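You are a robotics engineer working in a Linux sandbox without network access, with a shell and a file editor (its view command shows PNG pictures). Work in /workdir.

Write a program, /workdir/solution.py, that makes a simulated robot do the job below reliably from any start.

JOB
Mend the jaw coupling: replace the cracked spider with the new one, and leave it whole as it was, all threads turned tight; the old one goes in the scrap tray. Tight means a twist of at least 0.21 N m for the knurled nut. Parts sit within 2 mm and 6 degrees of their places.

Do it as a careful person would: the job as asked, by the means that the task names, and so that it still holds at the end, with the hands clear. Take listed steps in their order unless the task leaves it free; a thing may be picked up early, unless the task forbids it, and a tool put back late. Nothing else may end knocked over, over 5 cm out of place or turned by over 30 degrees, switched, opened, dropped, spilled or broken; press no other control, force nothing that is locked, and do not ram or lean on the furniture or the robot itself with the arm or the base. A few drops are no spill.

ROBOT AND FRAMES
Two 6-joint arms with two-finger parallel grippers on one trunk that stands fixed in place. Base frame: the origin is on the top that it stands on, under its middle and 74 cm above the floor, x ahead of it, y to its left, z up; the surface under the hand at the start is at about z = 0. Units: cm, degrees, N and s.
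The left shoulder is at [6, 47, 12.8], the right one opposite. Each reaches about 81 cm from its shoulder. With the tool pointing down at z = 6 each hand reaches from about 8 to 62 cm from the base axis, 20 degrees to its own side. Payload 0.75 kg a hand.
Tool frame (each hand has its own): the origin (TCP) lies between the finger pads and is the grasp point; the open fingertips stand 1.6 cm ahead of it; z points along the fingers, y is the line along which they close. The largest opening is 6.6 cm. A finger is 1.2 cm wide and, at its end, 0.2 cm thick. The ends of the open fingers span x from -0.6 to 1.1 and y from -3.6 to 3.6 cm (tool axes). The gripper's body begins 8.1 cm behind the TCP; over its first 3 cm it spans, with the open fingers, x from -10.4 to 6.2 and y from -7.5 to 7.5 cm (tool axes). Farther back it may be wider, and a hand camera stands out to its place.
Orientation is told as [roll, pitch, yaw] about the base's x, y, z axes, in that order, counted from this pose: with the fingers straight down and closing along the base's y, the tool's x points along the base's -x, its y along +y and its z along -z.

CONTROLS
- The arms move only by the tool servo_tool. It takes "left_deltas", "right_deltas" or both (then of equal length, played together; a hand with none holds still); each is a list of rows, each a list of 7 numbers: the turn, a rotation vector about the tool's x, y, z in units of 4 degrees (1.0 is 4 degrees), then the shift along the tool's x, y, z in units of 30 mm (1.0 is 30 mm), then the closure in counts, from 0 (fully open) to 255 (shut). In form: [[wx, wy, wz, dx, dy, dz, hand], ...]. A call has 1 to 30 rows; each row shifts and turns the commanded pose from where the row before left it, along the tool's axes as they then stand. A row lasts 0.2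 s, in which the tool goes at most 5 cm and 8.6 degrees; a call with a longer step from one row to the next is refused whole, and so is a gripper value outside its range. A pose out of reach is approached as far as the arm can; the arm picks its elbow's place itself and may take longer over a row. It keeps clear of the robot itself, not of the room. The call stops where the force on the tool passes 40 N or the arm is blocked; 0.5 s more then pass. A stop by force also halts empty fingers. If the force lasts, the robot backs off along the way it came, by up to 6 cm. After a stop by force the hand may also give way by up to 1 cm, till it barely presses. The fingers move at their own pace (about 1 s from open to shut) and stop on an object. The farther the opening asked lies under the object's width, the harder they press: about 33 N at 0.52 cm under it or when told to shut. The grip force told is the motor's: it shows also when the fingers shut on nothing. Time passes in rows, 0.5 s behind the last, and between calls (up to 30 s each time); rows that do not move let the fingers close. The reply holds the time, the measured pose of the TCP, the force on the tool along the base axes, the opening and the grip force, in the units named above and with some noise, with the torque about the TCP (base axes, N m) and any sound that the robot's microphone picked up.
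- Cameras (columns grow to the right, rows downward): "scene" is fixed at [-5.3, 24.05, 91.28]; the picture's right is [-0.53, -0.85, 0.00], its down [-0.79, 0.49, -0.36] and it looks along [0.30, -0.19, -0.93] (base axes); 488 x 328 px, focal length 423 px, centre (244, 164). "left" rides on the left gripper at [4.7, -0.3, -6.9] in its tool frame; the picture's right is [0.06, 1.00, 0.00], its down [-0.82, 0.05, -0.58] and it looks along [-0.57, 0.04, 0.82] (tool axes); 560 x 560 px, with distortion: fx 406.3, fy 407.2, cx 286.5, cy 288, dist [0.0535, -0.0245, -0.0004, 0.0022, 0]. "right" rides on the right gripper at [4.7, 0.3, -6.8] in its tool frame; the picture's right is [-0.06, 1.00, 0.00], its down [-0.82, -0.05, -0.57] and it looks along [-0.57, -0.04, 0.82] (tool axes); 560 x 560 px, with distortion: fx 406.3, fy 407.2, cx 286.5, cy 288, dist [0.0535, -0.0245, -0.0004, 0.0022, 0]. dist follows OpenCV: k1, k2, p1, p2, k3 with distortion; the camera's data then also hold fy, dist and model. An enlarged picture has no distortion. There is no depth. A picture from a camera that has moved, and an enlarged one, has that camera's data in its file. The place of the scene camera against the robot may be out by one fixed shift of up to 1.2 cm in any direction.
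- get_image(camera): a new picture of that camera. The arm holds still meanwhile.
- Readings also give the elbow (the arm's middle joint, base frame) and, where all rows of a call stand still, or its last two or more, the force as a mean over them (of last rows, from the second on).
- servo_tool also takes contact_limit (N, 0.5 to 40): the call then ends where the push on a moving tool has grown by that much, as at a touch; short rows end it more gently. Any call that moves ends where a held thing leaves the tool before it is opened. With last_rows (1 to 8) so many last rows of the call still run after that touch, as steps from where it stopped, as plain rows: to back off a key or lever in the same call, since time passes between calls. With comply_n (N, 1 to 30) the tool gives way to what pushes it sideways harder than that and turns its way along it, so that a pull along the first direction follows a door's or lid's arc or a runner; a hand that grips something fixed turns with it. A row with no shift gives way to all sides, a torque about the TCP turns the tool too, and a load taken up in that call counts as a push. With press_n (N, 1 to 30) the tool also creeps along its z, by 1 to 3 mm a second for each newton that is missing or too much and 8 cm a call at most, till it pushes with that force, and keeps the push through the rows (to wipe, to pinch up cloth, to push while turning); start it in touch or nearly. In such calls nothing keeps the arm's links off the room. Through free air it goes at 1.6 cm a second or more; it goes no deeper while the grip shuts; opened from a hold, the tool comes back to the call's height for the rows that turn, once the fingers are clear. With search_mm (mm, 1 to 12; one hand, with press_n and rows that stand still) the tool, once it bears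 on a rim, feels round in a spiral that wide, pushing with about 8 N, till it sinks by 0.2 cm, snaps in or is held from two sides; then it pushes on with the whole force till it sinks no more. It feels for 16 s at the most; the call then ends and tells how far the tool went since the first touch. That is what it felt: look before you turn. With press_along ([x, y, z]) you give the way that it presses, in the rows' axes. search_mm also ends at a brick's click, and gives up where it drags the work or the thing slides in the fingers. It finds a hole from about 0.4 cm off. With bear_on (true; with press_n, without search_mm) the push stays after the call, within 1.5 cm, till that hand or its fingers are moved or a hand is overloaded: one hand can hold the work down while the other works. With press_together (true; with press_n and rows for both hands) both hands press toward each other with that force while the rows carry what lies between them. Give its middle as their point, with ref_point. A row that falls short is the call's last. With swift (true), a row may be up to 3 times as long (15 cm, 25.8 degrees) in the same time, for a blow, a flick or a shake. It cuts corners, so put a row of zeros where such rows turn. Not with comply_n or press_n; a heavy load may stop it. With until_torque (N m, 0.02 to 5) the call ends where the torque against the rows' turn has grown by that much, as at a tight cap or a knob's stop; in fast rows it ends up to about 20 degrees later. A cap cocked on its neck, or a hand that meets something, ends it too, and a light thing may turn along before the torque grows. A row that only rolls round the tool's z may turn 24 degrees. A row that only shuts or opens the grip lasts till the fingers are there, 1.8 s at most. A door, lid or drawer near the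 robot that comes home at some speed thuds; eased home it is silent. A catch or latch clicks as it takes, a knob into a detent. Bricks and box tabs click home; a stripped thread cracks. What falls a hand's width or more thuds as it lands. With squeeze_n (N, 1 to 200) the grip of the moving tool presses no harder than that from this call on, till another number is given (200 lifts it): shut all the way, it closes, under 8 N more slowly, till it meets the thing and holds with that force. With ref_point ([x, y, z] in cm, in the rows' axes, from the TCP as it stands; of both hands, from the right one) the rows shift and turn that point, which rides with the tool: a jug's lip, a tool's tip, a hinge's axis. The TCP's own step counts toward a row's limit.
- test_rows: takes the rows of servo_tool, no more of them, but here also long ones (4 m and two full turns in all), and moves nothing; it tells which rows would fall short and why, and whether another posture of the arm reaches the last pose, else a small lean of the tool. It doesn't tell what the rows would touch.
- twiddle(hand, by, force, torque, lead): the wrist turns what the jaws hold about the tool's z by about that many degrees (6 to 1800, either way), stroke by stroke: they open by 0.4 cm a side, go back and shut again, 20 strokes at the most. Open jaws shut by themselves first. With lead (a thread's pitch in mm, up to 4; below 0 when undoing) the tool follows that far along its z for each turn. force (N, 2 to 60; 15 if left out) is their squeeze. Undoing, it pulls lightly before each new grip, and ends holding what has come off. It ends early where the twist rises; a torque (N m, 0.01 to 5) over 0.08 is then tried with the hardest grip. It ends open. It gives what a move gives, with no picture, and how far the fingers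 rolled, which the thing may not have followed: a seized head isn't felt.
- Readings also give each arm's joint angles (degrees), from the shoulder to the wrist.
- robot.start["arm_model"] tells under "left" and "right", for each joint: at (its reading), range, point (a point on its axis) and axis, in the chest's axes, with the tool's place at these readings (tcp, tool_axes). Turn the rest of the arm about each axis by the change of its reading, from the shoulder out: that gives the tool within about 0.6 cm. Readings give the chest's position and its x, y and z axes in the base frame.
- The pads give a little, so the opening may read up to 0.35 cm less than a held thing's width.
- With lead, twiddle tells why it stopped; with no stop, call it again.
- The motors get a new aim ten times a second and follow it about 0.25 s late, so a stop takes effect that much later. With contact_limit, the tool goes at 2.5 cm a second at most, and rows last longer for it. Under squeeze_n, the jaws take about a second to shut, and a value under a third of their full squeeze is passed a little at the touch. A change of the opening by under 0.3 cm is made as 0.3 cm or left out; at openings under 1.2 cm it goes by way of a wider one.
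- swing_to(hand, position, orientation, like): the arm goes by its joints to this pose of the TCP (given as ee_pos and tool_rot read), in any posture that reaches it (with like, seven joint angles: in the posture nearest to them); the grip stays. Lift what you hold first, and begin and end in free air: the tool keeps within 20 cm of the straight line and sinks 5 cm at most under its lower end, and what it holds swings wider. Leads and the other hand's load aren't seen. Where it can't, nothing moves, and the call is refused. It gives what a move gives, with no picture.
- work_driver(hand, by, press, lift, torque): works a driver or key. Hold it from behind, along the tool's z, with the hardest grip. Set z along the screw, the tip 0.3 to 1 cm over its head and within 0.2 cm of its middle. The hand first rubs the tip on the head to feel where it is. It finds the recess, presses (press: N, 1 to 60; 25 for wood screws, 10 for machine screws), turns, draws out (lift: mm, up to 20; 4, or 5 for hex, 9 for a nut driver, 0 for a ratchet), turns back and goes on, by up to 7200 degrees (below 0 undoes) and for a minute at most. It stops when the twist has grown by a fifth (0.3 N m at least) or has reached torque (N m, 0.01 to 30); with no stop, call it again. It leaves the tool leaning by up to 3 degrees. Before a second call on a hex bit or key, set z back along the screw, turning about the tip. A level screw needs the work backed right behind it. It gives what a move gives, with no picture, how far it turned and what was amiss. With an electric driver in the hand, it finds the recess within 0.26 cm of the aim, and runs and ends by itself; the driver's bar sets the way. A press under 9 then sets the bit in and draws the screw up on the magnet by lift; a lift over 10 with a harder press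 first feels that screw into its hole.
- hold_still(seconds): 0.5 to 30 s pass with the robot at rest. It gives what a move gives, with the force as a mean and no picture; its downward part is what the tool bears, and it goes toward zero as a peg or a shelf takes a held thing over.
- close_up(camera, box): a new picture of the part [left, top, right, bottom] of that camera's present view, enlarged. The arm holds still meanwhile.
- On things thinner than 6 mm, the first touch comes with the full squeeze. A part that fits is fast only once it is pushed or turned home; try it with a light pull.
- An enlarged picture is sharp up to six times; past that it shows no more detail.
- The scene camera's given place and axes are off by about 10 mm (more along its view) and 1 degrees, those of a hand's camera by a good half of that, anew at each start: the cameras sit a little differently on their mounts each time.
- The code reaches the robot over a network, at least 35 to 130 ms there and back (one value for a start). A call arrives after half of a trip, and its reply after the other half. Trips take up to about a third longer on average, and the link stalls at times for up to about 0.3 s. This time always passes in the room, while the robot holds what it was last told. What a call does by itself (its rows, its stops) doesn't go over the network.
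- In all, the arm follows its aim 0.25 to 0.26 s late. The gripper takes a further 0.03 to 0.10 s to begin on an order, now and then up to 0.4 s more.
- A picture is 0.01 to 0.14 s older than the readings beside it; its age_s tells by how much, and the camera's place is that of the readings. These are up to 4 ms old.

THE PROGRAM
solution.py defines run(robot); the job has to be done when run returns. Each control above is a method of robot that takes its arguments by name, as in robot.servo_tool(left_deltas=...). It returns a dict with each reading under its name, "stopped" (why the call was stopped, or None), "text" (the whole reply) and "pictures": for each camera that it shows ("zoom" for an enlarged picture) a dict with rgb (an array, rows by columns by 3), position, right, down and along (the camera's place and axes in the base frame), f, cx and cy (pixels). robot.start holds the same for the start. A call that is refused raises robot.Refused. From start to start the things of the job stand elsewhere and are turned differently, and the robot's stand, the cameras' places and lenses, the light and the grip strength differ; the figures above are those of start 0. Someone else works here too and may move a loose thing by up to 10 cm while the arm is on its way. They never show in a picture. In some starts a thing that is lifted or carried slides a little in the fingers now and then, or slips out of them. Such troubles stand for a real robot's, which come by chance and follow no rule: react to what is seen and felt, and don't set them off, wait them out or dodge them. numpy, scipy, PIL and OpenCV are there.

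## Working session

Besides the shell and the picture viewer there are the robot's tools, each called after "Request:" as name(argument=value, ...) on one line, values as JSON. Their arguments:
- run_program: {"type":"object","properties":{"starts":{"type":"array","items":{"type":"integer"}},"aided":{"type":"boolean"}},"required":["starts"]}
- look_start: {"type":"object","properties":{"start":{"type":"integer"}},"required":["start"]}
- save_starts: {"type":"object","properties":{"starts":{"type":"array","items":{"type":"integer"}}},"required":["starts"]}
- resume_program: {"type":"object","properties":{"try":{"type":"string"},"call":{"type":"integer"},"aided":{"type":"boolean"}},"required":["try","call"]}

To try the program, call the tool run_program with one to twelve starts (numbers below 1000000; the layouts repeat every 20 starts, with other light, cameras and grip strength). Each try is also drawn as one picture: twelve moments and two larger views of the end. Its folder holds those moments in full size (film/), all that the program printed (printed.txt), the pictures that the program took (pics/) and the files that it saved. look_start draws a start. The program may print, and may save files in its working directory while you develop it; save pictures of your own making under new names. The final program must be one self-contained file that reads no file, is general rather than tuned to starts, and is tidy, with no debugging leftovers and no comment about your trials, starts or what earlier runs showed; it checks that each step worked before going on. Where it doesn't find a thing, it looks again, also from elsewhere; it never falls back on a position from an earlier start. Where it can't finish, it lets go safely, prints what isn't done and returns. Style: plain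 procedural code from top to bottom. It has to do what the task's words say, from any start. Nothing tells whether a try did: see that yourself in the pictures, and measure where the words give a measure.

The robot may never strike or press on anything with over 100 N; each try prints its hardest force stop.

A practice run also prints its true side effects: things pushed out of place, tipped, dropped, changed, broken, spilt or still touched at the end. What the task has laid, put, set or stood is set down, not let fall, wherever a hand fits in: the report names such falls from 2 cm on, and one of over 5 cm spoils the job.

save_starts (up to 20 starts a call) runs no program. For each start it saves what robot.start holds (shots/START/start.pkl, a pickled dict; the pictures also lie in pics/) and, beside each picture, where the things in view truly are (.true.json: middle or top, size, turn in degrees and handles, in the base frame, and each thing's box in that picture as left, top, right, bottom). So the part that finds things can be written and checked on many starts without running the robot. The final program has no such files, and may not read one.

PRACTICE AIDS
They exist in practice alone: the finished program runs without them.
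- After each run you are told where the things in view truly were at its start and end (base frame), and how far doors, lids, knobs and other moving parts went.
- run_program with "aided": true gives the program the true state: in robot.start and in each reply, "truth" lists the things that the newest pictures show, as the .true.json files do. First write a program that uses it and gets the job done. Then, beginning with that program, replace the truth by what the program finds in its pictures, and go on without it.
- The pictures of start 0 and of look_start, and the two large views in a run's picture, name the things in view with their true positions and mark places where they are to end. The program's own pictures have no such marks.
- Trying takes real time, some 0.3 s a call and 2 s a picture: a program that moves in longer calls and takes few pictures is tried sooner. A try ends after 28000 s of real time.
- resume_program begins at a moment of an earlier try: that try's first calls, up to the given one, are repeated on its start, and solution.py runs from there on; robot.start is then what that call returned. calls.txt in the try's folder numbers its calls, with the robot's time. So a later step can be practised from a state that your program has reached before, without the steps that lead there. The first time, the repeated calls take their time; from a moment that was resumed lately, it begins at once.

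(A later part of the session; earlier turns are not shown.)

```bash
cd /workdir && cat src/c_pics.py src/d_motion.py
```

```text
# ---------------------------------------------------------------- pictures

def camera_pose(picture):
    u, _, vt = np.linalg.svd(np.column_stack([picture["right"], picture["down"], picture["along"]]))
    return frame(u @ vt, picture["position"])


def colour_balance(picture):
    """Gains that give the table top its usual colour."""
    rgb = cv2.GaussianBlur(picture["rgb"].astype(np.float32) / 255, (0, 0), 2)
    hue, sat, val = cv2.split(cv2.cvtColor(rgb, cv2.COLOR_RGB2HSV))
    table = (hue > 170) & (hue < 230) & (sat > 0.06) & (sat < 0.5) & (val > 0.2)
    if table.mean() < 0.03:
        return np.ones(3, np.float32)
    return np.float32([0.39, 0.455, 0.5]) / np.median(rgb[table], axis=0)


def make_view(picture, camera, balance):
    rgb = cv2.GaussianBlur(picture["rgb"].astype(np.float32) / 255, (0, 0), 0.7) * balance
    lens = np.array([[picture["f"], 0, picture["cx"] - 0.5],
                     [0, picture.get("fy", picture["f"]), picture["cy"] - 0.5], [0, 0, 1]])
    warmth = np.clip((rgb[..., 0] - rgb[..., 2]) / (rgb.sum(2) + 0.05), -0.1, 0.25)
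    return dict(channels=np.dstack([rgb, warmth]), hsv=cv2.cvtColor(rgb, cv2.COLOR_RGB2HSV), camera=camera,
                lens=lens, dist=np.array(picture.get("dist", np.zeros(5)), float),
                blind=np.zeros(rgb.shape[:2], np.uint8))


def project(view, points):
    P = apply(inverse(view["camera"]), np.atleast_2d(points))
    x, y = np.clip(P[:, :2] / np.maximum(P[:, 2:], 0.1), -5, 5).T
    k1, k2, p1, p2, k3 = view["dist"]
    r2 = np.minimum(x * x + y * y, 1.2)
    scale = 1 + r2 * (k1 + r2 * (k2 + r2 * k3))
    bent = np.column_stack([x * scale + 2 * p1 * x * y + p2 * (r2 + 2 * x * x),
                            y * scale + p1 * (r2 + 2 * y * y) + 2 * p2 * x * y])
    return bent * np.diag(view["lens"])[:2] + view["lens"][:2, 2]


def on_level(view, pixel, z):
    """Where the line of sight through a pixel meets the level z."""
    xy = cv2.undistortPoints(np.array([[pixel]], float), view["lens"], view["dist"])[0, 0]
    ray, eye = view["camera"][:3, :3] @ np.r_[xy, 1], view["camera"][:3, 3]
    return eye + ray * (z - eye[2]) / min(ray[2], -0.05)


def sample(image, pixels, outside=0):
    return map_coordinates(image, [pixels[..., 1], pixels[..., 0]], order=0, cval=outside)


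def coloured(view, colour):
    """The pixels of that colour, leaving out those that the hand hides."""
    hue_range, sat_range, val_range = COLOURS[colour]
    hue, sat, val = cv2.split(view["hsv"])
    return ((((hue - hue_range[0]) % 360 <= hue_range[1] - hue_range[0]) & (view["blind"] == 0)
             & (sat >= sat_range[0]) & (sat <= sat_range[1])
             & (val >= val_range[0]) & (val <= val_range[1]))).astype(np.uint8)


def share(view, colour, points):
    """What share of those points that are in sight has that colour."""
    pixels = project(view, points)
    in_sight = sample(view["blind"], pixels, outside=1) == 0
    return sample(coloured(view, colour), pixels)[in_sight].sum() / max(in_sight.sum(), 0.2 * len(pixels))


def ring(radius, z=0.0, count=48):
    angle = np.linspace(0, 2 * np.pi, count, endpoint=False)
    return np.column_stack([radius * np.cos(angle), radius * np.sin(angle), np.full(count, z)])


def silhouette(view, M, radius, height):
    points = apply(M, np.vstack([ring(radius), ring(radius, -height)]))
    return cv2.convexHull(project(view, points).round().astype(np.int32))


def without(view, outlines):
    """The same view, blind inside those outlines."""
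    blind = np.zeros_like(view["blind"])
    for outline in outlines:
        cv2.fillPoly(blind, [outline], 1)
    return dict(view, blind=view["blind"] | cv2.dilate(blind, np.ones((9, 9), np.uint8)))


def finger_covers(view, tool, opening):
    """The polygons that the two fingers take up in their own camera's picture."""
    covers = []
    for side in (1, -1):
        tip, inner, outer = [project(view, apply(tool, (np.array(edge) + [0, opening / 2, 0]) * [1, side, 1]))
                             for edge in FINGER_EDGES]
        corners = [tip[0] + 0.25 * (tip[0] - tip[1]), tip[1] + 0.2 * (tip[1] - tip[0]),
                   inner[0] + 3 * (inner[1] - inner[0]), [280 + side * 900, 1000],
                   outer[0] + 5 * (outer[1] - outer[0]), outer[0]]
        covers.append(np.round(corners).astype(np.int32))
    return covers


# ---------------------------------------------------------------- outlines
# An outline is an array with one row for each point: the point, its tangent, its outward
# normal, and the mix of the channels that is higher inside than outside.

def arc(radius, z, mix, count=60, centre=(0, 0)):
    out = ring(1, 0, count)
    return np.hstack([out * radius + [centre[0], centre[1], z], np.cross([0, 0, 1], out), out,
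                      np.tile(mix, (count, 1))])


def line(a, b, out, mix, count):
    a, b = np.array(a, float), np.array(b, float)
    along = np.linspace(0, 1, 2 * count + 1)[1::2, None]
    return np.hstack([a + along * (b - a), np.tile(np.r_[(b - a) / np.linalg.norm(b - a), out, mix], (count, 1))])


def facing(outline, eye):
    return ((eye - outline[:, :3]) * outline[:, 6:9]).sum(1) > 0


def behind(outline, eye, radius, low, high, norm=2):
    """The points that an upright cylinder (or, by the maximum norm, a block) hides from the eye."""
    part = (np.linspace(low, high, 10)[:, None] - eye[2]) / (outline[:, 2] - eye[2])
    passing = eye[:2] + part[..., None] * (outline[:, :2] - eye[:2])
    return ((part < 0.99) & (np.linalg.norm(passing, norm, axis=2) < radius)).any(0)


def finger_outline(opening):
    pieces = []
    for side in (1, -1):
        for (a, b), out, count in zip(FINGER_EDGES, ([0, -side, 0], [0, -side, 0], [1, 0, 0]), (6, 30, 20)):
            ends = (np.array([a, b]) + [0, opening / 2, 0]) * [1, side, 1]
            pieces.append(line(*ends, out, -BRIGHT, count))
    return np.vstack(pieces)


def fixture_outline(eye, face):
    """Plate, bolts and motor block, and the rim of the hub face that lies open at that height."""
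    plate, block = [], []
    for out in ring(1, 0, 4):
        along = np.cross([0, 0, 1], out)
        plate.append(arc(0.59, 1.06, BRIGHT, 16, 5.63 * (out + along)))
        if eye @ out < PLATE_HALF:
            middle = PLATE_HALF * out + [0, 0, PLATE_TOP]
            plate.append(line(middle - 6 * along, middle + 6 * along, out, -BRIGHT, 24))
        if eye @ out < BLOCK_HALF:
            middle = BLOCK_HALF * out + [0, 0, BLOCK_TOP]
            block.append(line(middle - 3 * along, middle + 3 * along, out, GREENISH, 20))
    plate = np.vstack(plate)
    outline = np.vstack([plate[~behind(plate, eye, BLOCK_HALF + 0.15, 1.2, BLOCK_TOP, np.inf)]] + block)
    outline = outline[~behind(outline, eye, 2.95, BLOCK_TOP, face + 1.5)]
    if face in (LOWER_FACE, HUB_SEAT):
        outline = np.vstack([outline, arc(HUB["radius"], face, BRIGHT)])
    return outline[~behind(outline, eye, 1.5 if face == HUB_SEAT else 0.7, face + 0.1, 13.0)]


def nut_silhouette(eye):
    """The far rim of the top and the near rim of the foot; its top may mirror light or dark."""
    outline = arc(NUT["radius"] + 0.03, -0.04, WARMTH, 90)
    outline[facing(outline, eye), 2] = 0.05 - NUT["height"]
    return outline


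def part_outline(eye, part, squash=1.0):
    """The top face's rim and its hole; of a spider, which may be squashed along its x, the edges
    that stand out against the ground."""
    if not part["legs"]:
        return np.vstack([arc(part["radius"], 0, part["mix"], 90), arc(part["hole"], 0, -part["mix"], 20)])
    corners, pieces = np.vstack([apply(turn("z", 60 * leg), SPIDER_LEG) for leg in range(6)]), []
    for a, b in zip(corners, np.roll(corners, -1, axis=0)):
        length = np.linalg.norm(b - a)
        if length > 0.4:
            pieces.append(line(a, b, np.cross(b - a, [0, 0, 1]) / length, part["mix"], int(7 * length)))
    rim = np.vstack(pieces)
    near = facing(rim, eye)
    foot = rim[near & (np.hypot(rim[:, 0], rim[:, 1]) > part["radius"] - 0.1)]
    foot[:, 2] = -part["height"]
    outline = np.vstack([rim[~near], foot])
    outline[:, 0] *= squash
    return outline


# ---------------------------------------------------------------- fitting outlines to pictures

def find_edges(view, points, reach, either_way):
    """For outline points in the base frame: the edge pixel near each, the direction across it,
    whether it is in sight and whether an edge was found."""
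    pixels = project(view, points[:, :3])
    along = project(view, points[:, :3] + 0.01 * points[:, 3:6]) - pixels
    out = project(view, points[:, :3] + 0.01 * points[:, 6:9]) - pixels
    across = along[:, ::-1] * [1, -1] / (np.linalg.norm(along, axis=1)[:, None] + 1e-9)
    across *= np.where((across * out).sum(1) < 0, -1, 1)[:, None]
    steps = np.arange(-reach - 1.5, reach + 1.6, 0.5)
    scan = (pixels[:, None] + steps[:, None] * across[:, None]).astype(np.float32)
    profile = cv2.remap(view["channels"], scan, None, cv2.INTER_LINEAR, borderMode=cv2.BORDER_REPLICATE)
    profile = (profile * points[:, None, 9:]).sum(2)
    fall = (profile[:, :-4] - profile[:, 4:]) * (sample(view["blind"], scan[:, 2:-2], outside=1) == 0)
    fall = np.abs(fall) if either_way else fall
    row, best = np.arange(len(points)), fall[:, 1:-1].argmax(1) + 1
    before, peak, after = fall[row, best - 1], fall[row, best], fall[row, best + 1]
    offset = steps[2 + best] + np.clip(0.25 * (before - after) / np.minimum(before - 2 * peak + after, -1e-9), -0.5, 0.5)
    in_sight = sample(view["blind"], pixels, outside=1) == 0
    found = in_sight & (peak > 0.016) & (peak >= before) & (peak >= after)
    return pixels + offset[:, None] * across, across, in_sight, found


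def fit(sightings, start, doubt, reaches, pivot=(0, 0, 0), either_way=False):
    """Refine a pose so that outlines lie on the edges of their pictures.

    sightings: pairs of a view and a function that gives the outline as seen from an eye.
    doubt: how far the start may be off in tilt, turn and place.
    either_way: edges count too where the outside is higher than the inside.
    Gives the pose and the share of the outline that lies on edges."""
    M = start @ shift(*pivot)
    prior, spread = M, np.r_[np.radians([doubt[0], doubt[0], doubt[1]]), [doubt[2]] * 3]
    for reach in reaches:
        matches, in_sight = [], 0
        for view, outline_from in sightings:
            outline = outline_from(apply(inverse(M), view["camera"][:3, 3]) + pivot)
            local = outline[:, :3] - pivot
            placed = np.hstack([apply(M, local), outline[:, 3:6] @ M[:3, :3].T,
                                outline[:, 6:9] @ M[:3, :3].T, outline[:, 9:]])
            edges, across, seen, found = find_edges(view, placed, reach, either_way)
            matches.append((view, local[found], edges[found], across[found]))
            in_sight += seen.sum()

        def misses(pose):
            return np.concatenate([((project(view, apply(pose, local)) - edges) * across).sum(1)
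                                   for view, local, edges, across in matches])

        miss = misses(M)
        if len(miss) < 20:
            return start, 0.0
        slope = np.column_stack([(misses(displaced(M, 1e-4 * e)) - miss) / 1e-4 for e in np.eye(6)])
        change, drift, noise = np.zeros(6), difference(prior, M), 0.5 + 0.35 * reach
        for width in (1.5, 0.8, 0.5, 0.35, 0.35):
            weight = 1 / (1 + ((miss + slope @ change) / (width * reach)) ** 2) ** 2 / noise ** 2
            change = -np.linalg.solve(slope.T * weight @ slope + np.diag(spread ** -2.0),
                                      slope.T * weight @ miss + drift / spread ** 2)
        M = displaced(M, change)
    return M @ shift(*-np.array(pivot, float)), (np.abs(misses(M)) < 1.2).sum() / max(in_sight, 40)


# ---------------------------------------------------------------- moving an arm

def make_arm(side):
    start = world["robot"].start
    model = start["arm_model"][side]
    arm = dict(side=side, sign=1 if side == "left" else -1, model=model, closure=0, holds=None,
               shoulder=np.add(start["chest position"], model["point"][1]),
               skew=np.eye(4), offset=np.zeros(3), play=np.zeros(6))
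    take_readings(arm, start)
    arm["aim"] = arm["read"]
    arm["given_mount"] = inverse(arm["read"]) @ camera_pose(start["pictures"][side])
    return arm


def take_readings(arm, reply):
    side = arm["side"]
    turned = Rotation.from_euler("xyz", reply[side + "_tool_rot"], degrees=True).as_matrix()
    arm["read"] = frame(turned, reply[side + "_ee_pos"]) @ DOWN
    arm["joints"], arm["opening"] = reply[side + "_joint angles"], reply[side + "_opening"]


def bearing(arm, point):
    return heading(np.asarray(point)[:2] - arm["shoulder"][:2])


def hand_pose(point, yaw, lean=0.0):
    """The hand pointing down, its fingers leaning away from its camera by that much."""
    return shift(*point) @ turn("z", yaw) @ turn("y", -lean) @ DOWN


def yaw_of(hand):
    return heading(hand[:3, 1]) - 90


def true_pose(arm, read=None):
    """Where the hand truly is: its reading, put right by what its camera has seen."""
    read = arm["read"] if read is None else read
    waist = turn("z", bearing(arm, read[:3, 3]))
    return frame((waist @ arm["skew"] @ waist.T @ read)[:3, :3], read[:3, 3] + arm["offset"])


def as_read(arm, pose):
    place = pose[:3, 3] - arm["offset"]
    waist = turn("z", bearing(arm, place))
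    return frame((waist @ arm["skew"].T @ waist.T @ pose)[:3, :3], place)


def jacobian(arm):
    """The turn and shift of the tool for one radian of each joint."""
    model, M, columns = arm["model"], shift(*world["robot"].start["chest position"]), []
    for axis, point, at, angle in zip(model["axis"], model["point"], model["at"], arm["joints"]):
        if np.any(axis):
            direction = M[:3, :3] @ axis
            columns.append(np.r_[direction, np.cross(direction, arm["read"][:3, 3] - apply(M, point))])
            R = Rotation.from_rotvec(np.radians(angle - at) * np.array(axis)).as_matrix()
            M = M @ frame(R, point - R @ point)
    return np.column_stack(columns)


def in_joints(arm, change):
    J = jacobian(arm)
    return np.linalg.solve(J.T @ J + 1e-4 * np.eye(6), J.T @ change)


def dead_band(arm):
    """How far friction holds each joint behind its aim. That of the shoulder grows with the reach."""
    return np.radians([0.3, 0.0145 * apart(arm["read"][:3, 3], arm["shoulder"]), 0.4, 0.08, 0.06, 0.2])


def send(arm, rows, **options):
    """Play rows, follow the commanded pose and notice a part that leaves the fingers."""
    aim, read = arm["aim"], arm["read"]
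    for first in range(0, len(rows), 30):
        batch = [[float(value) for value in row] + [arm["closure"]] for row in rows[first:first + 30]]
        reply = world["robot"].servo_tool(**{arm["side"] + "_deltas": batch}, **options)
        take_readings(arm, reply)
        for row in batch:
            arm["aim"] = arm["aim"] @ frame(Rotation.from_rotvec(np.radians(4) * np.array(row[:3])).as_matrix(),
                                            3 * np.array(row[3:6]))
        if reply["stopped"] or "out of reach" in reply["text"]:
            arm["aim"] = arm["read"]
            break
    left_behind = in_joints(arm, difference(arm["read"], arm["aim"]) - difference(read, aim))
    arm["play"] = np.clip(arm["play"] + left_behind, -dead_band(arm), dead_band(arm))
    if arm["holds"] and reply["stopped"]:
        take_readings(arm, world["robot"].hold_still(seconds=2))
    if arm["holds"] and arm["opening"] < 1.2 * arm["holds"]["radius"]:
        part, arm["holds"] = arm["holds"], None
        world["poses"][part["name"]] = upright(true_pose(arm) @ arm["in_hand"])
        raise Mishap(f"the {part['name']} slipped out of the fingers")
    return reply


def rows_for(arm, change, spin=0.0, pace=2.5):
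    """Rows that turn and shift the commanded pose, and besides spin it about the vertical."""
    count = int(np.ceil(max(np.linalg.norm(change[3:]) / pace,
                            (np.degrees(np.linalg.norm(change[:3])) + abs(spin)) / 8, 1)))
    rows, last = [], arm["aim"]
    for part in np.arange(1, count + 1) / count:
        pose = displaced(arm["aim"], part * change)
        pose[:3, :3] = turn("z", part * spin)[:3, :3] @ pose[:3, :3]
        step = difference(np.eye(4), inverse(last) @ pose)
        rows.append(np.r_[np.degrees(step[:3]) / 4, step[3:] / 3])
        last = pose
    return rows


def within_reach(arm, pose):
    """The pose, drawn toward the shoulder as far as it is out of reach."""
    wrist = apply(as_read(arm, pose), [0, 0, -WRIST_TO_TOOL]) - arm["shoulder"]
    out = np.hypot(wrist[0], wrist[1])
    excess = max(out - np.sqrt(max(WRIST_REACH ** 2 - wrist[2] ** 2, 1)), 0)
    return shift(*(-excess / out * wrist[:2])) @ pose


def move(arm, goal, pace=2.5):
    """Go straight to a pose, turning the way round that the wrist allows."""
    goal = as_read(arm, within_reach(arm, goal))
    for _ in range(3):
        now = arm["read"]
        waists = [bearing(arm, pose[:3, 3]) for pose in (now, goal)]
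        spin = waists[1] + wrap(yaw_of(goal) - waists[1]) - waists[0] - wrap(yaw_of(now) - waists[0])
        unspun = frame((turn("z", -spin) @ goal)[:3, :3], goal[:3, 3])
        stopped = send(arm, rows_for(arm, difference(now, unspun), spin, pace))["stopped"]
        if not stopped:
            return
        if "left the tool" not in stopped:
            break
    raise Mishap(f"the {arm['side']} arm was stopped on its way")


def nudge(arm, change):
    """Make a small move. Each joint that has to reverse is also told the way it loses to friction."""
    wanted = in_joints(arm, change)
    way = np.sign(wanted) * (np.abs(wanted) > np.radians(0.06))
    extra = way * dead_band(arm) - np.abs(way) * arm["play"]
    send(arm, rows_for(arm, change + jacobian(arm) @ extra, pace=0.8))


def settle(arm, goal, tolerance=0.08):
    """Close in on a pose near by, through free air."""
    for _ in range(6):
        error = difference(arm["read"], as_read(arm, goal))
        off, angle = np.linalg.norm(error[3:] * [1, 1, 0.6]), np.degrees(np.linalg.norm(error[:3]))
        askew = angle > 8 * tolerance
        if off < tolerance and not askew:
            return
        if angle > 8:
            move(arm, goal, pace=1.0)
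        else:
            nudge(arm, error * np.repeat([askew, 1 if off > 0.3 else 0.8], 3))


def climb(arm, goal, give=0.5, step=0.5, slack=0.0):
    """Go up or down to a place along the plumb line through it, or till the hand stays behind by
    `give` because it bears on something. Tells whether it got there."""
    way, behind_by = np.sign(goal[2] - true_pose(arm)[2, 3]), 0.0
    while behind_by < give:
        rest = goal - true_pose(arm)[:3, 3]
        if way * rest[2] < 0.1:
            return True
        stride = np.clip(0.85 * way * rest[2], 0.12, step)
        aside = rest[:2] * np.clip(0.7 - slack / (np.linalg.norm(rest[:2]) + 1e-6), 0, 1) * (behind_by < 0.3)
        nudge(arm, np.r_[0, 0, 0, aside, way * stride])
        gained = way * (true_pose(arm)[2, 3] + rest[2] - goal[2])
        behind_by = 0.0 if gained > 0.7 * stride else behind_by + stride - gained
    send(arm, rows_for(arm, np.array([0, 0, 0, 0, 0, -way * behind_by])))
    return False


def set_opening(arm, opening, squeeze=200):
    """Move the fingers and wait till they stand."""
    arm["closure"] = int(round(255 * (1 - opening / WIDE_OPEN)))
    for _ in range(5):
        before = arm["opening"]
        send(arm, [np.zeros(6)] * 2, squeeze_n=squeeze)
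        if abs(arm["opening"] - opening) < 0.1 or abs(arm["opening"] - before) < 0.04:
            return


def travel(arm, goal):
    """Up, across and down; over the coupling where the way leads past it."""
    now = true_pose(arm)
    hanging = arm["holds"]["height"] + 0.7 if arm["holds"] else 1.8
    way = np.linspace(now[:3, 3], goal[:3, 3], 40)
    floor = TRAY_RIM + 2.0
    if "fixture" not in world or apart(way, world["fixture"][:3, 3]).min() < 11:
        floor = STUD_TOP + 1.0
    level = max(floor + hanging, min(now[2, 3], goal[2, 3]))
    if apart(now[:3, 3], goal[:3, 3]) > 2.5 or abs(wrap(yaw_of(goal) - yaw_of(now))) > 20:
        if now[2, 3] < max(level, goal[2, 3]) - 0.7:
            move(arm, shift(z=max(level, goal[2, 3]) + 0.5 - now[2, 3]) @ now)
        if goal[2, 3] < max(level, now[2, 3]) - 0.7:
            move(arm, shift(z=max(level, min(now[2, 3], 20)) - goal[2, 3]) @ goal)
    move(arm, goal)


def go_home(arm):
    home = hand_pose((24, 43 * arm["sign"], 24), 0)
    if apart(true_pose(arm)[:3, 3], home[:3, 3]) > 3:
        travel(arm, home)


def use(arm):
    """Put the other arm out of the way."""
    for other in world["arms"]:
        if other is not arm:
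            go_home(other)
    return arm
```

```bash
cd /workdir && cat src/e_look.py dev/hooks.py
```

```text
# ---------------------------------------------------------------- looking

def hand_picture(arm):
    return world["robot"].get_image(camera=arm["side"])["pictures"][arm["side"]]


def calibrate_camera(arm):
    """Find where the camera sits on its hand from how it sees the fingers against the bare table."""
    for x, lean in ((25, -25), (21, -35), (29, -30)):
        travel(arm, hand_pose((x, 44 * arm["sign"], 18), 0, lean))
        sightings = []
        for opening in (3.0, WIDE_OPEN):
            set_opening(arm, opening)
            picture = hand_picture(arm)
            arm["balance"] = colour_balance(picture)
            outline = finger_outline(arm["opening"])
            sightings.append((make_view(picture, np.eye(4), arm["balance"]), lambda eye, outline=outline: outline))
        tool, quality = fit(sightings, inverse(arm["given_mount"]), (1, 1, 0.8), (70, 40, 15, 6, 3, 2),
                            pivot=arm["given_mount"][:3, 3])
        if quality > 0.8:
            arm["mount"] = inverse(tool)
            return
    raise Unfinished(f"the {arm['side']} camera does not show its fingers clearly")


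def look(arm):
    picture = hand_picture(arm)
    arm["read"] = camera_pose(picture) @ inverse(arm["given_mount"])
    tool = true_pose(arm)
    view = make_view(picture, tool @ arm["mount"], arm["balance"])
    return without(view, finger_covers(view, tool, arm["opening"]))


def look_at_scene():
    picture = world["robot"].get_image(camera="scene")["pictures"]["scene"]
    return make_view(picture, camera_pose(picture), colour_balance(picture))


def lookouts():
    """Views of the whole work place, one after the other: the scene camera, then the hands'."""
    use(None)
    yield look_at_scene()
    for stations in (((12, 20), (28, 20)), ((20, 7), (38, 24), (14, 33))):
        for arm in world["arms"]:
            for x, y in stations:
                travel(use(arm), hand_pose((x, y * arm["sign"], 28), 0))
                yield look(arm)


def blobs(view, colour, radius, top, height):
    """Places on the table where a patch of that colour has about that size, the likeliest first."""
    mask = cv2.morphologyEx(coloured(view, colour), cv2.MORPH_CLOSE, np.ones((3, 3), np.uint8))
    _, _, stats, middles = cv2.connectedComponentsWithStats(mask)
    found = []
    for (_, _, width, length, area), middle in zip(stats[1:], middles[1:]):
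        if area < 15:
            continue
        place = on_level(view, middle, top - height / 2)
        if not (2 < place[0] < 62 and abs(place[1]) < 48):
            continue
        M = shift(place[0], place[1], top)
        expected = silhouette(view, M, radius, height)
        size = area / max(cv2.contourArea(expected), 1)
        if 0.12 < size < 1.8 and max(width, length) < 1.6 * max(cv2.boundingRect(expected)[2:]):
            around = apply(shift(place[0], place[1]), np.vstack([ring(radius + 1.5), ring(2 * radius + 3)]))
            score = min(size, 0.6) + share(view, "table", around) - 2 * share(view, "white", around)
            if score > 0.3:
                found.append((score, M))
    return [M for _, M in sorted(found, key=lambda entry: -entry[0])]


def best_fit(view, outline_from, starts, doubt, accept, pivot=(0, 0, 0), either_way=False):
    """The best acceptable fit from any of the starts, or None."""
    best, best_quality = None, 0.0
    for start in starts:
        distance = np.linalg.norm(start[:3, 3] + pivot - view["camera"][:3, 3])
        reach = float(np.clip(view["lens"][0, 0] * 0.5 / distance, 6, 24))
        reaches = (reach, reach / 2, max(reach / 4, 3), 2.5, 2)
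        M, quality = fit([(view, outline_from)], start, doubt, reaches, pivot, either_way)
        if quality > best_quality + 0.06 and accept(M, quality):
            best, best_quality = M, quality
        if best_quality > 0.72:
            break
    return best


def scattered(M, spacing, heights=(0,)):
    for z in heights:
        yield shift(z=z) @ M
        for point in ring(spacing, z, 6):
            yield shift(*point) @ M


def fit_fixture(view, starts, face, doubt):
    def accept(M, quality):
        top = apply(M, ring(3.3, BLOCK_TOP))
        return quality > 0.5 and share(view, "green", top) > 0.15 and tilt_of(M) < 12

    return best_fit(view, lambda eye: fixture_outline(eye, face), starts, doubt, accept, (0, 0, HUB_SEAT))


def anchor(arm, view, face, seen=None):
    """Put the arm's readings right by the fixture, which never moves. Gives the view, put right too."""
    if seen is None:
        seen = fit_fixture(view, scattered(world["fixture"], 0.5), face, (0.5, 0.5, 0.4))
    if seen is None:
        return view
    tool = world["fixture"] @ inverse(seen) @ true_pose(arm)
    waist = turn("z", bearing(arm, arm["read"][:3, 3]))
    arm["skew"] = waist.T @ frame(tool[:3, :3] @ arm["read"][:3, :3].T) @ waist
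    arm["offset"] = tool[:3, 3] - arm["read"][:3, 3]
    return dict(view, camera=tool @ arm["mount"])


def meet_fixture(arm, guess):
    """Look at the supposed fixture from near by and, if it is there, anchor the arm to it."""
    for _ in range(2):
        yaw = bearing(arm, guess[:3, 3])
        travel(use(arm), hand_pose(apply(shift(*guess[:2, 3]) @ turn("z", yaw), [-5, 0, 20]), yaw))
        view = look(arm)
        near = [M for M in blobs(view, "green", BLOCK_HALF * 1.2, BLOCK_TOP, 2.0) if apart(M[:3, 3], guess[:3, 3]) < 12]
        starts = [start @ turn("z", angle) for angle in (0, 15, -15, 30, -30, 45) for M in near[:1]
                  for spacing in (0.9, 1.8)
                  for start in scattered(shift(*M[:2, 3]) @ frame(guess[:3, :3]), spacing)]
        seen = fit_fixture(view, starts, HUB_SEAT, (4, 6, 1.5))
        if seen is not None:
            if "fixture" not in world:
                place = apply(seen, [0, 0, HUB_SEAT])
                world["fixture"] = shift(place[0], place[1]) @ frame(upright(seen)[:3, :3])
            anchor(arm, view, HUB_SEAT, seen)
            return True
        if not near:
            break
        guess = near[0]
    return False


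def find_fixture():
    for view in lookouts():
        for guess in blobs(view, "green", BLOCK_HALF * 1.2, BLOCK_TOP, 3.0)[:2]:
            first, second = by_nearness(guess[:3, 3])
            if meet_fixture(first, guess):
                if not meet_fixture(second, world["fixture"]):
                    print(f"The {second['side']} camera did not make out the coupling at first sight.")
                return
    raise Unfinished("the coupling is nowhere to be seen")


def fit_part(view, part, starts, aloft, squash=1.0):
    """The pose of a part, or None. One that lies on the table has its foot in shadow."""
    face = np.vstack([ring(0.5 * part["radius"] if part is NUT else 0.95), ring(0.7 * part["radius"])])
    by_silhouette = aloft and part is NUT
    outline_from = nut_silhouette if by_silhouette else lambda eye: part_outline(eye, part, squash)
    doubt = (1.5 if by_silhouette else 3, 10 if part["legs"] else 0.01, 1.0)
    for either_way in (False, True):
        def accept(M, quality):
            return quality > (0.62 if either_way else 0.55) and share(view, part["colour"], apply(M, face)) > 0.25

        M = best_fit(view, outline_from, starts, doubt, accept, either_way=either_way)
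        if M is not None:
            return M
    return None


def on_shaft(M):
    return apart(M[:3, 3], world["fixture"][:3, 3]) < 1.5 and M[2, 3] > LOWER_FACE


def see_part(arm, part, guess):
    """One look at a part that is expected at a pose. Gives its pose, or None."""
    view, M = look(arm), None
    turns = [turn("z", angle) for angle in ((0, 20, 40) if part["legs"] else (0,))]
    if on_shaft(guess):
        view = anchor(arm, view, world["open_face"])
        stud = silhouette(view, world["fixture"] @ shift(z=STUD_TOP), 0.5, STUD_TOP - SPIDER_SEAT)
        heights = np.arange(part["seat"], STUD_TOP + part["bore"] + 0.5, 0.7) - guess[2, 3]
        starts = [guess] + [shift(z=z) @ guess for z in heights] + list(scattered(guess, 0.5))
        M = fit_part(without(view, [stud]) if part["legs"] else view, part,
                     [start @ spin for start in starts for spin in turns], aloft=True)
    if M is None:
        starts = [] if on_shaft(guess) else [guess]
        for top in (part["height"], part["height"] + PLATE_TOP):
            for place in blobs(view, part["colour"], part["radius"], top, 0.0 if part is HUB else 0.7)[:2]:
                starts += scattered(place @ frame(guess[:3, :3]), 0.5)
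        M = fit_part(view, part, [start @ spin for start in starts for spin in turns], aloft=False)
    if M is None or (part is HUB and on_shaft(M)) and M[2, 3] < SPIDER_SEAT:
        return None
    world["poses"][part["name"]] = M
    return M


def see_in_hand(arm):
    """Measure how the held part sits in the fingers. Gives the view."""
    part, view, tool = arm["holds"], look(arm), true_pose(arm)
    expected = tool @ arm["in_hand"]
    starts = [displaced(expected, np.r_[np.radians(tip) * tool[:3, 1], x * tool[:3, 0] + z * tool[:3, 2]])
              for tip in (0, -15, 15) for z in (0, 0.5, -0.5, 1.0) for x in (0, -0.5, 0.5)]
    squash = min((arm["opening"] + 0.08) / (2 * part["radius"]), 1.0)
    M = fit_part(dict(view, blind=0 * view["blind"]), part, starts, True, squash)
    if M is not None and abs(apply(inverse(tool), M[:3, 3])[1]) < 0.6:
        arm["in_hand"] = inverse(tool) @ M
    return view


def see_tray(view, guess):
    """The rectangle near a guess that best covers the yellow and leaves out the table.
    Gives its pose, or None, and what share of it is seen to be yellow."""
    steps = np.arange(-60, 61) * 0.4
    points = np.stack(np.meshgrid(steps + guess[0, 3], steps + guess[1, 3], [TRAY_RIM / 2], indexing="ij"), -1)[:, :, 0]
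    pixels = project(view, points.reshape(-1, 3)).reshape(len(steps), len(steps), 2)
    evidence = np.float32(sample(coloured(view, "yellow"), pixels)) - sample(coloured(view, "table"), pixels)
    best, best_score = None, 0.12
    for yaw in heading(guess[:3, 0]) + np.arange(0, 180, 7.5):
        local = apply(inverse(shift(*guess[:2, 3]) @ turn("z", yaw)), points[35:-35, 35:-35])
        inside = np.float32((np.abs(local[..., :2]) < TRAY_HALF).all(-1))
        score = cv2.filter2D(evidence, -1, inside / inside.sum(), borderType=cv2.BORDER_CONSTANT)
        score = score - 0.001 * apart(points, guess[:3, 3])
        if score.max() > best_score + 0.002:
            best_score = score.max()
            best = shift(*points.reshape(-1, 3)[score.argmax(), :2]) @ turn("z", yaw)
    return best, best_score


def spot_tray(view):
    for guess in blobs(view, "yellow", TRAY_HALF[0], TRAY_RIM, TRAY_RIM)[:1]:
        return see_tray(view, guess)
    return None, 0.0


def survey():
    """Map the bare table and what stands on it, and find the tray and the new spider."""
    free, pale = np.zeros((2,) + CELLS.shape[:2], bool)
    poses, tray_score = world["poses"], 0.0
    for number, view in enumerate(lookouts()):
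        if number > 0:
            pixels = project(view, CELLS.reshape(-1, 3)).reshape(CELLS.shape[:2] + (2,))
            free |= sample(coloured(view, "table"), pixels) > 0
            pale |= sample(coloured(view, "white"), pixels) > 0
        tray, score = spot_tray(view)
        if tray is not None and score > tray_score:
            poses["tray"], tray_score = tray, score * (1.0 if number else 0.5)
        for M in blobs(view, NEW["colour"], NEW["radius"], NEW["height"], NEW["height"])[:1]:
            if NEW["name"] not in poses or apart(M[:3, 3], poses[NEW["name"]][:3, 3]) < 7:
                poses[NEW["name"]] = M
        if number >= 4 and "tray" in poses and NEW["name"] in poses:
            break
    tall = pale & ~free & (apart(CELLS, world["fixture"][:3, 3]) > 10)
    world["tall"] = CELLS[cv2.morphologyEx(np.uint8(tall), cv2.MORPH_OPEN, np.ones((2, 2), np.uint8)) > 0]
    world["free"] = free
    if "tray" not in poses:
        raise Unfinished("the scrap tray is nowhere to be seen")


def find_tray():
    for view in lookouts():
        tray, _ = spot_tray(view)
        if tray is not None:
            world["poses"]["tray"] = tray
            return
    raise Unfinished("the scrap tray is nowhere to be seen")


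# ======== DEV HOOKS
import pickle as _pk, traceback as _tb, time as _time
np.set_printoptions(suppress=True, linewidth=200)
_D = dict(n=0, t=0, looks=[], truth=None, depth=0, calls=0)
def _f(M):
    if M is None: return 'None'
    return f"{M[:3,3].round(2)} yaw {heading(M[:3,0]):.1f} tilt {tilt_of(M):.1f}"
def _log(*a): print(f"[{_D['calls']} {_D['t']:.0f}s]" + ' ' * _D['depth'], *a)
def _truth(name):
    key = {'nut': 'knurled nut', 'upper hub': 'upper coupling hub', 'tray': 'scrap tray'}.get(name, name)
    for t in _D['truth'] or []:
        if t['name'] == key: return f"TRUE {t['centre']} {t['yaw']} {t['tilt']}"
    return ''
class _Robot:
    def __init__(s, r): s.r = r; s.start = r.start; s.Refused = r.Refused
    def __getattr__(s, k):
        def call(**kw):
            rep = getattr(s.r, k)(**kw); _D['calls'] += 1
            _D['t'] = rep.get('time', _D['t'])
            if rep.get('pictures'):
                _D['truth'] = rep.get('truth'); _D['pic'] = list(rep['pictures'].values())[0]
            extra = [l for l in rep['text'].split('\n') if not l.startswith(('left_', 'right_', 'time', 'chest', 'left joints', 'right joints'))]
            if k not in ('get_image', 'close_up') and (rep.get('stopped') or k != 'servo_tool' or 'reach' in rep['text'] or 'eard' in rep['text'] or 'ound' in rep['text']):
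                _log('!!', k, rep.get('stopped'), extra)
            _D['rep'] = rep
            return rep
        return call
def _wrap(name, before=None, after=None):
    fn = globals()[name]
    def w(*a, **k):
        c0 = _D['calls']
        if before: _log(name, before(*a, **k)); _D['depth'] += 1
        try: r = fn(*a, **k)
        finally:
            if before: _D['depth'] -= 1
        if after:
            s = after(r, _D['calls'] - c0, *a, **k)
            if s is not None: _log(name, '->', s)
        return r
    globals()[name] = w
def _look_after(v, n, arm):
    p = {k: x for k, x in _D['pic'].items() if k != 'rgb'}
    p['png'] = cv2.imencode('.png', _D['pic']['rgb'])[1]
    _D['looks'].append(dict(call=_D['calls'], pic=p, arm={k: (x.copy() if hasattr(x, 'copy') else x) for k, x in arm.items()}, truth=_D['truth'],
                            face=world.get('open_face'), fixture=world.get('fixture'), poses=dict(world['poses'])))
_wrap('look', after=_look_after)
_q = []
_fit0 = fit
def fit(*a, **k):
    r = _fit0(*a, **k); _q.append(r[1]); return r
def _qs():
    s = f"q {max(_q):.2f}/{len(_q)}" if _q else ''; _q.clear(); return s
def _err(arm, goal):
    e = difference(true_pose(arm), goal); return f"{e[3:].round(2)} {np.degrees(e[:3]).round(1)}"
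_wrap('calibrate_camera', after=lambda r, n, arm: (arm['side'], _qs(), difference(arm['given_mount'], arm['mount']).round(3).tolist()))
_wrap('fit_fixture', after=lambda r, n, v, s, face, d: f"{_qs()} " + ('None' if r is None else f"{_f(r @ shift(z=12.6))}"))
_wrap('meet_fixture', before=lambda arm, g: (arm['side'], _f(g)), after=lambda r, n, arm, g: (r, arm['offset'].round(2).tolist(), np.degrees(difference(np.eye(4), arm['skew'])[:3]).round(1).tolist()))
_wrap('see_part', after=lambda r, n, arm, part, g: f"{part['name']} {_qs()} {_f(r)} {_truth(part['name'])}")
_wrap('see_in_hand', after=lambda r, n, arm: f"{_qs()} op {arm['opening']} {arm['in_hand'][:3,3].round(2)} at {_f(held_pose(arm))} {_truth(arm['holds']['name'])}")
_wrap('see_tray', after=lambda r, n, v, g: f"{_f(r[0])} {r[1]:.2f} {_truth('tray')}")
_wrap('settle', after=lambda r, n, arm, goal, *a, **k: f"n={n} {_err(arm, goal)}")
_wrap('climb', after=lambda r, n, arm, h, **k: f"{r} n={n} to {h.round(2)} at {true_pose(arm)[:3,3].round(2)}" + (f" part {_f(held_pose(arm))}" if arm['holds'] else ''))
_wrap('survey', after=lambda r, n: ({k: _f(M) for k, M in world['poses'].items()}, len(world['tall'])))
_wrap('free_spot', after=lambda r, n, *a: r)
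_wrap('roll', after=lambda r, n, arm, angle, *a, **k: f"{angle:.0f} q6 {arm['joints'][6]} op {arm['opening']} T {r[arm['side'] + '_torque']} F {r[arm['side'] + '_ft_force']} at {true_pose(arm)[:3,3].round(2)}" if arm['closure'] == 255 else None)
_wrap('hover_over', before=lambda part, t: part['name'], after=lambda r, n, part, t: f"{r[0]['side']} yaw {yaw_of(true_pose(r[0])):.0f} lean {r[0]['lean']:.0f}")
_wrap('pick_up', before=lambda arm, part, M: part['name'], after=lambda r, n, arm, *a: f"opening {arm['opening']}")
for _n in ('put_in_tray', 'unscrew'): _wrap(_n, before=lambda arm: arm['side'])
_wrap('measure_at_shaft', after=lambda r, n, arm: f"{(r[:3,3]-world['fixture'][:3,3]).round(2)} yaw {heading(r[:3,0]):.1f} tilt {tilt_of(r):.1f} op {arm['opening']}")
_wrap('set_down', before=lambda arm, p, *a: p.round(1))
def _ckpt(*a, **k):
    _pk.dump({k: x for k, x in world.items() if k != 'robot'}, open(f"ckpt_{_D['calls']}.pkl", 'wb')); return 'CKPT'
for _n in ('take_off', 'put_on', 'put_on_shaft', 'run_down', 'tighten'): _wrap(_n, before=_ckpt)
_wrap('feel_twist', after=lambda r, n, arm: f"{r:.2f} op {arm['opening']}")
_wrap('grip_nut', after=lambda r, n, arm, *a, **k: f"{r:.2f} op {arm['opening']}")
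_V = True
_run0 = run
def _restore(robot, path):
    world.clear(); world.update(_pk.load(open(path, 'rb'))); world['robot'] = robot
    for arm in world['arms']:
        if arm['holds']: arm['holds'] = [p for p in (NUT, HUB, OLD, NEW) if p['name'] == arm['holds']['name']][0]
def run(robot):
    robot = _Robot(robot)
    try: (globals().get('_experiment') or _run0)(robot)
    except Exception: print(_tb.format_exc())
    finally:
        _pk.dump(_D['looks'], open('looks.pkl', 'wb')); _ckpt(); _log('end; cpu', round(_time.process_time()))
def _resume(robot, run, ckpt, call=None):
    import glob
    d = glob.glob(f'/workdir/runs/{run:03d}_*')[0]
    _restore(robot, f'{d}/ckpt_{ckpt}.pkl'); _D['calls'] = call or ckpt
    robot.start = dict(robot.start); robot.start.setdefault('chest position', [0, 0, 12.8])
    if call:
        l = [l for l in _pk.load(open(d + '/looks.pkl', 'rb')) if l['call'] == call][0]
        arm = [a for a in world['arms'] if a['side'] == l['arm']['side']][0]
        arm.update(l['arm']); world.update(poses=l['poses'], open_face=l['face'])
        if arm['holds']: arm['holds'] = [p for p in (NUT, HUB, OLD, NEW) if p['name'] == arm['holds']['name']][0]
        return arm
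```

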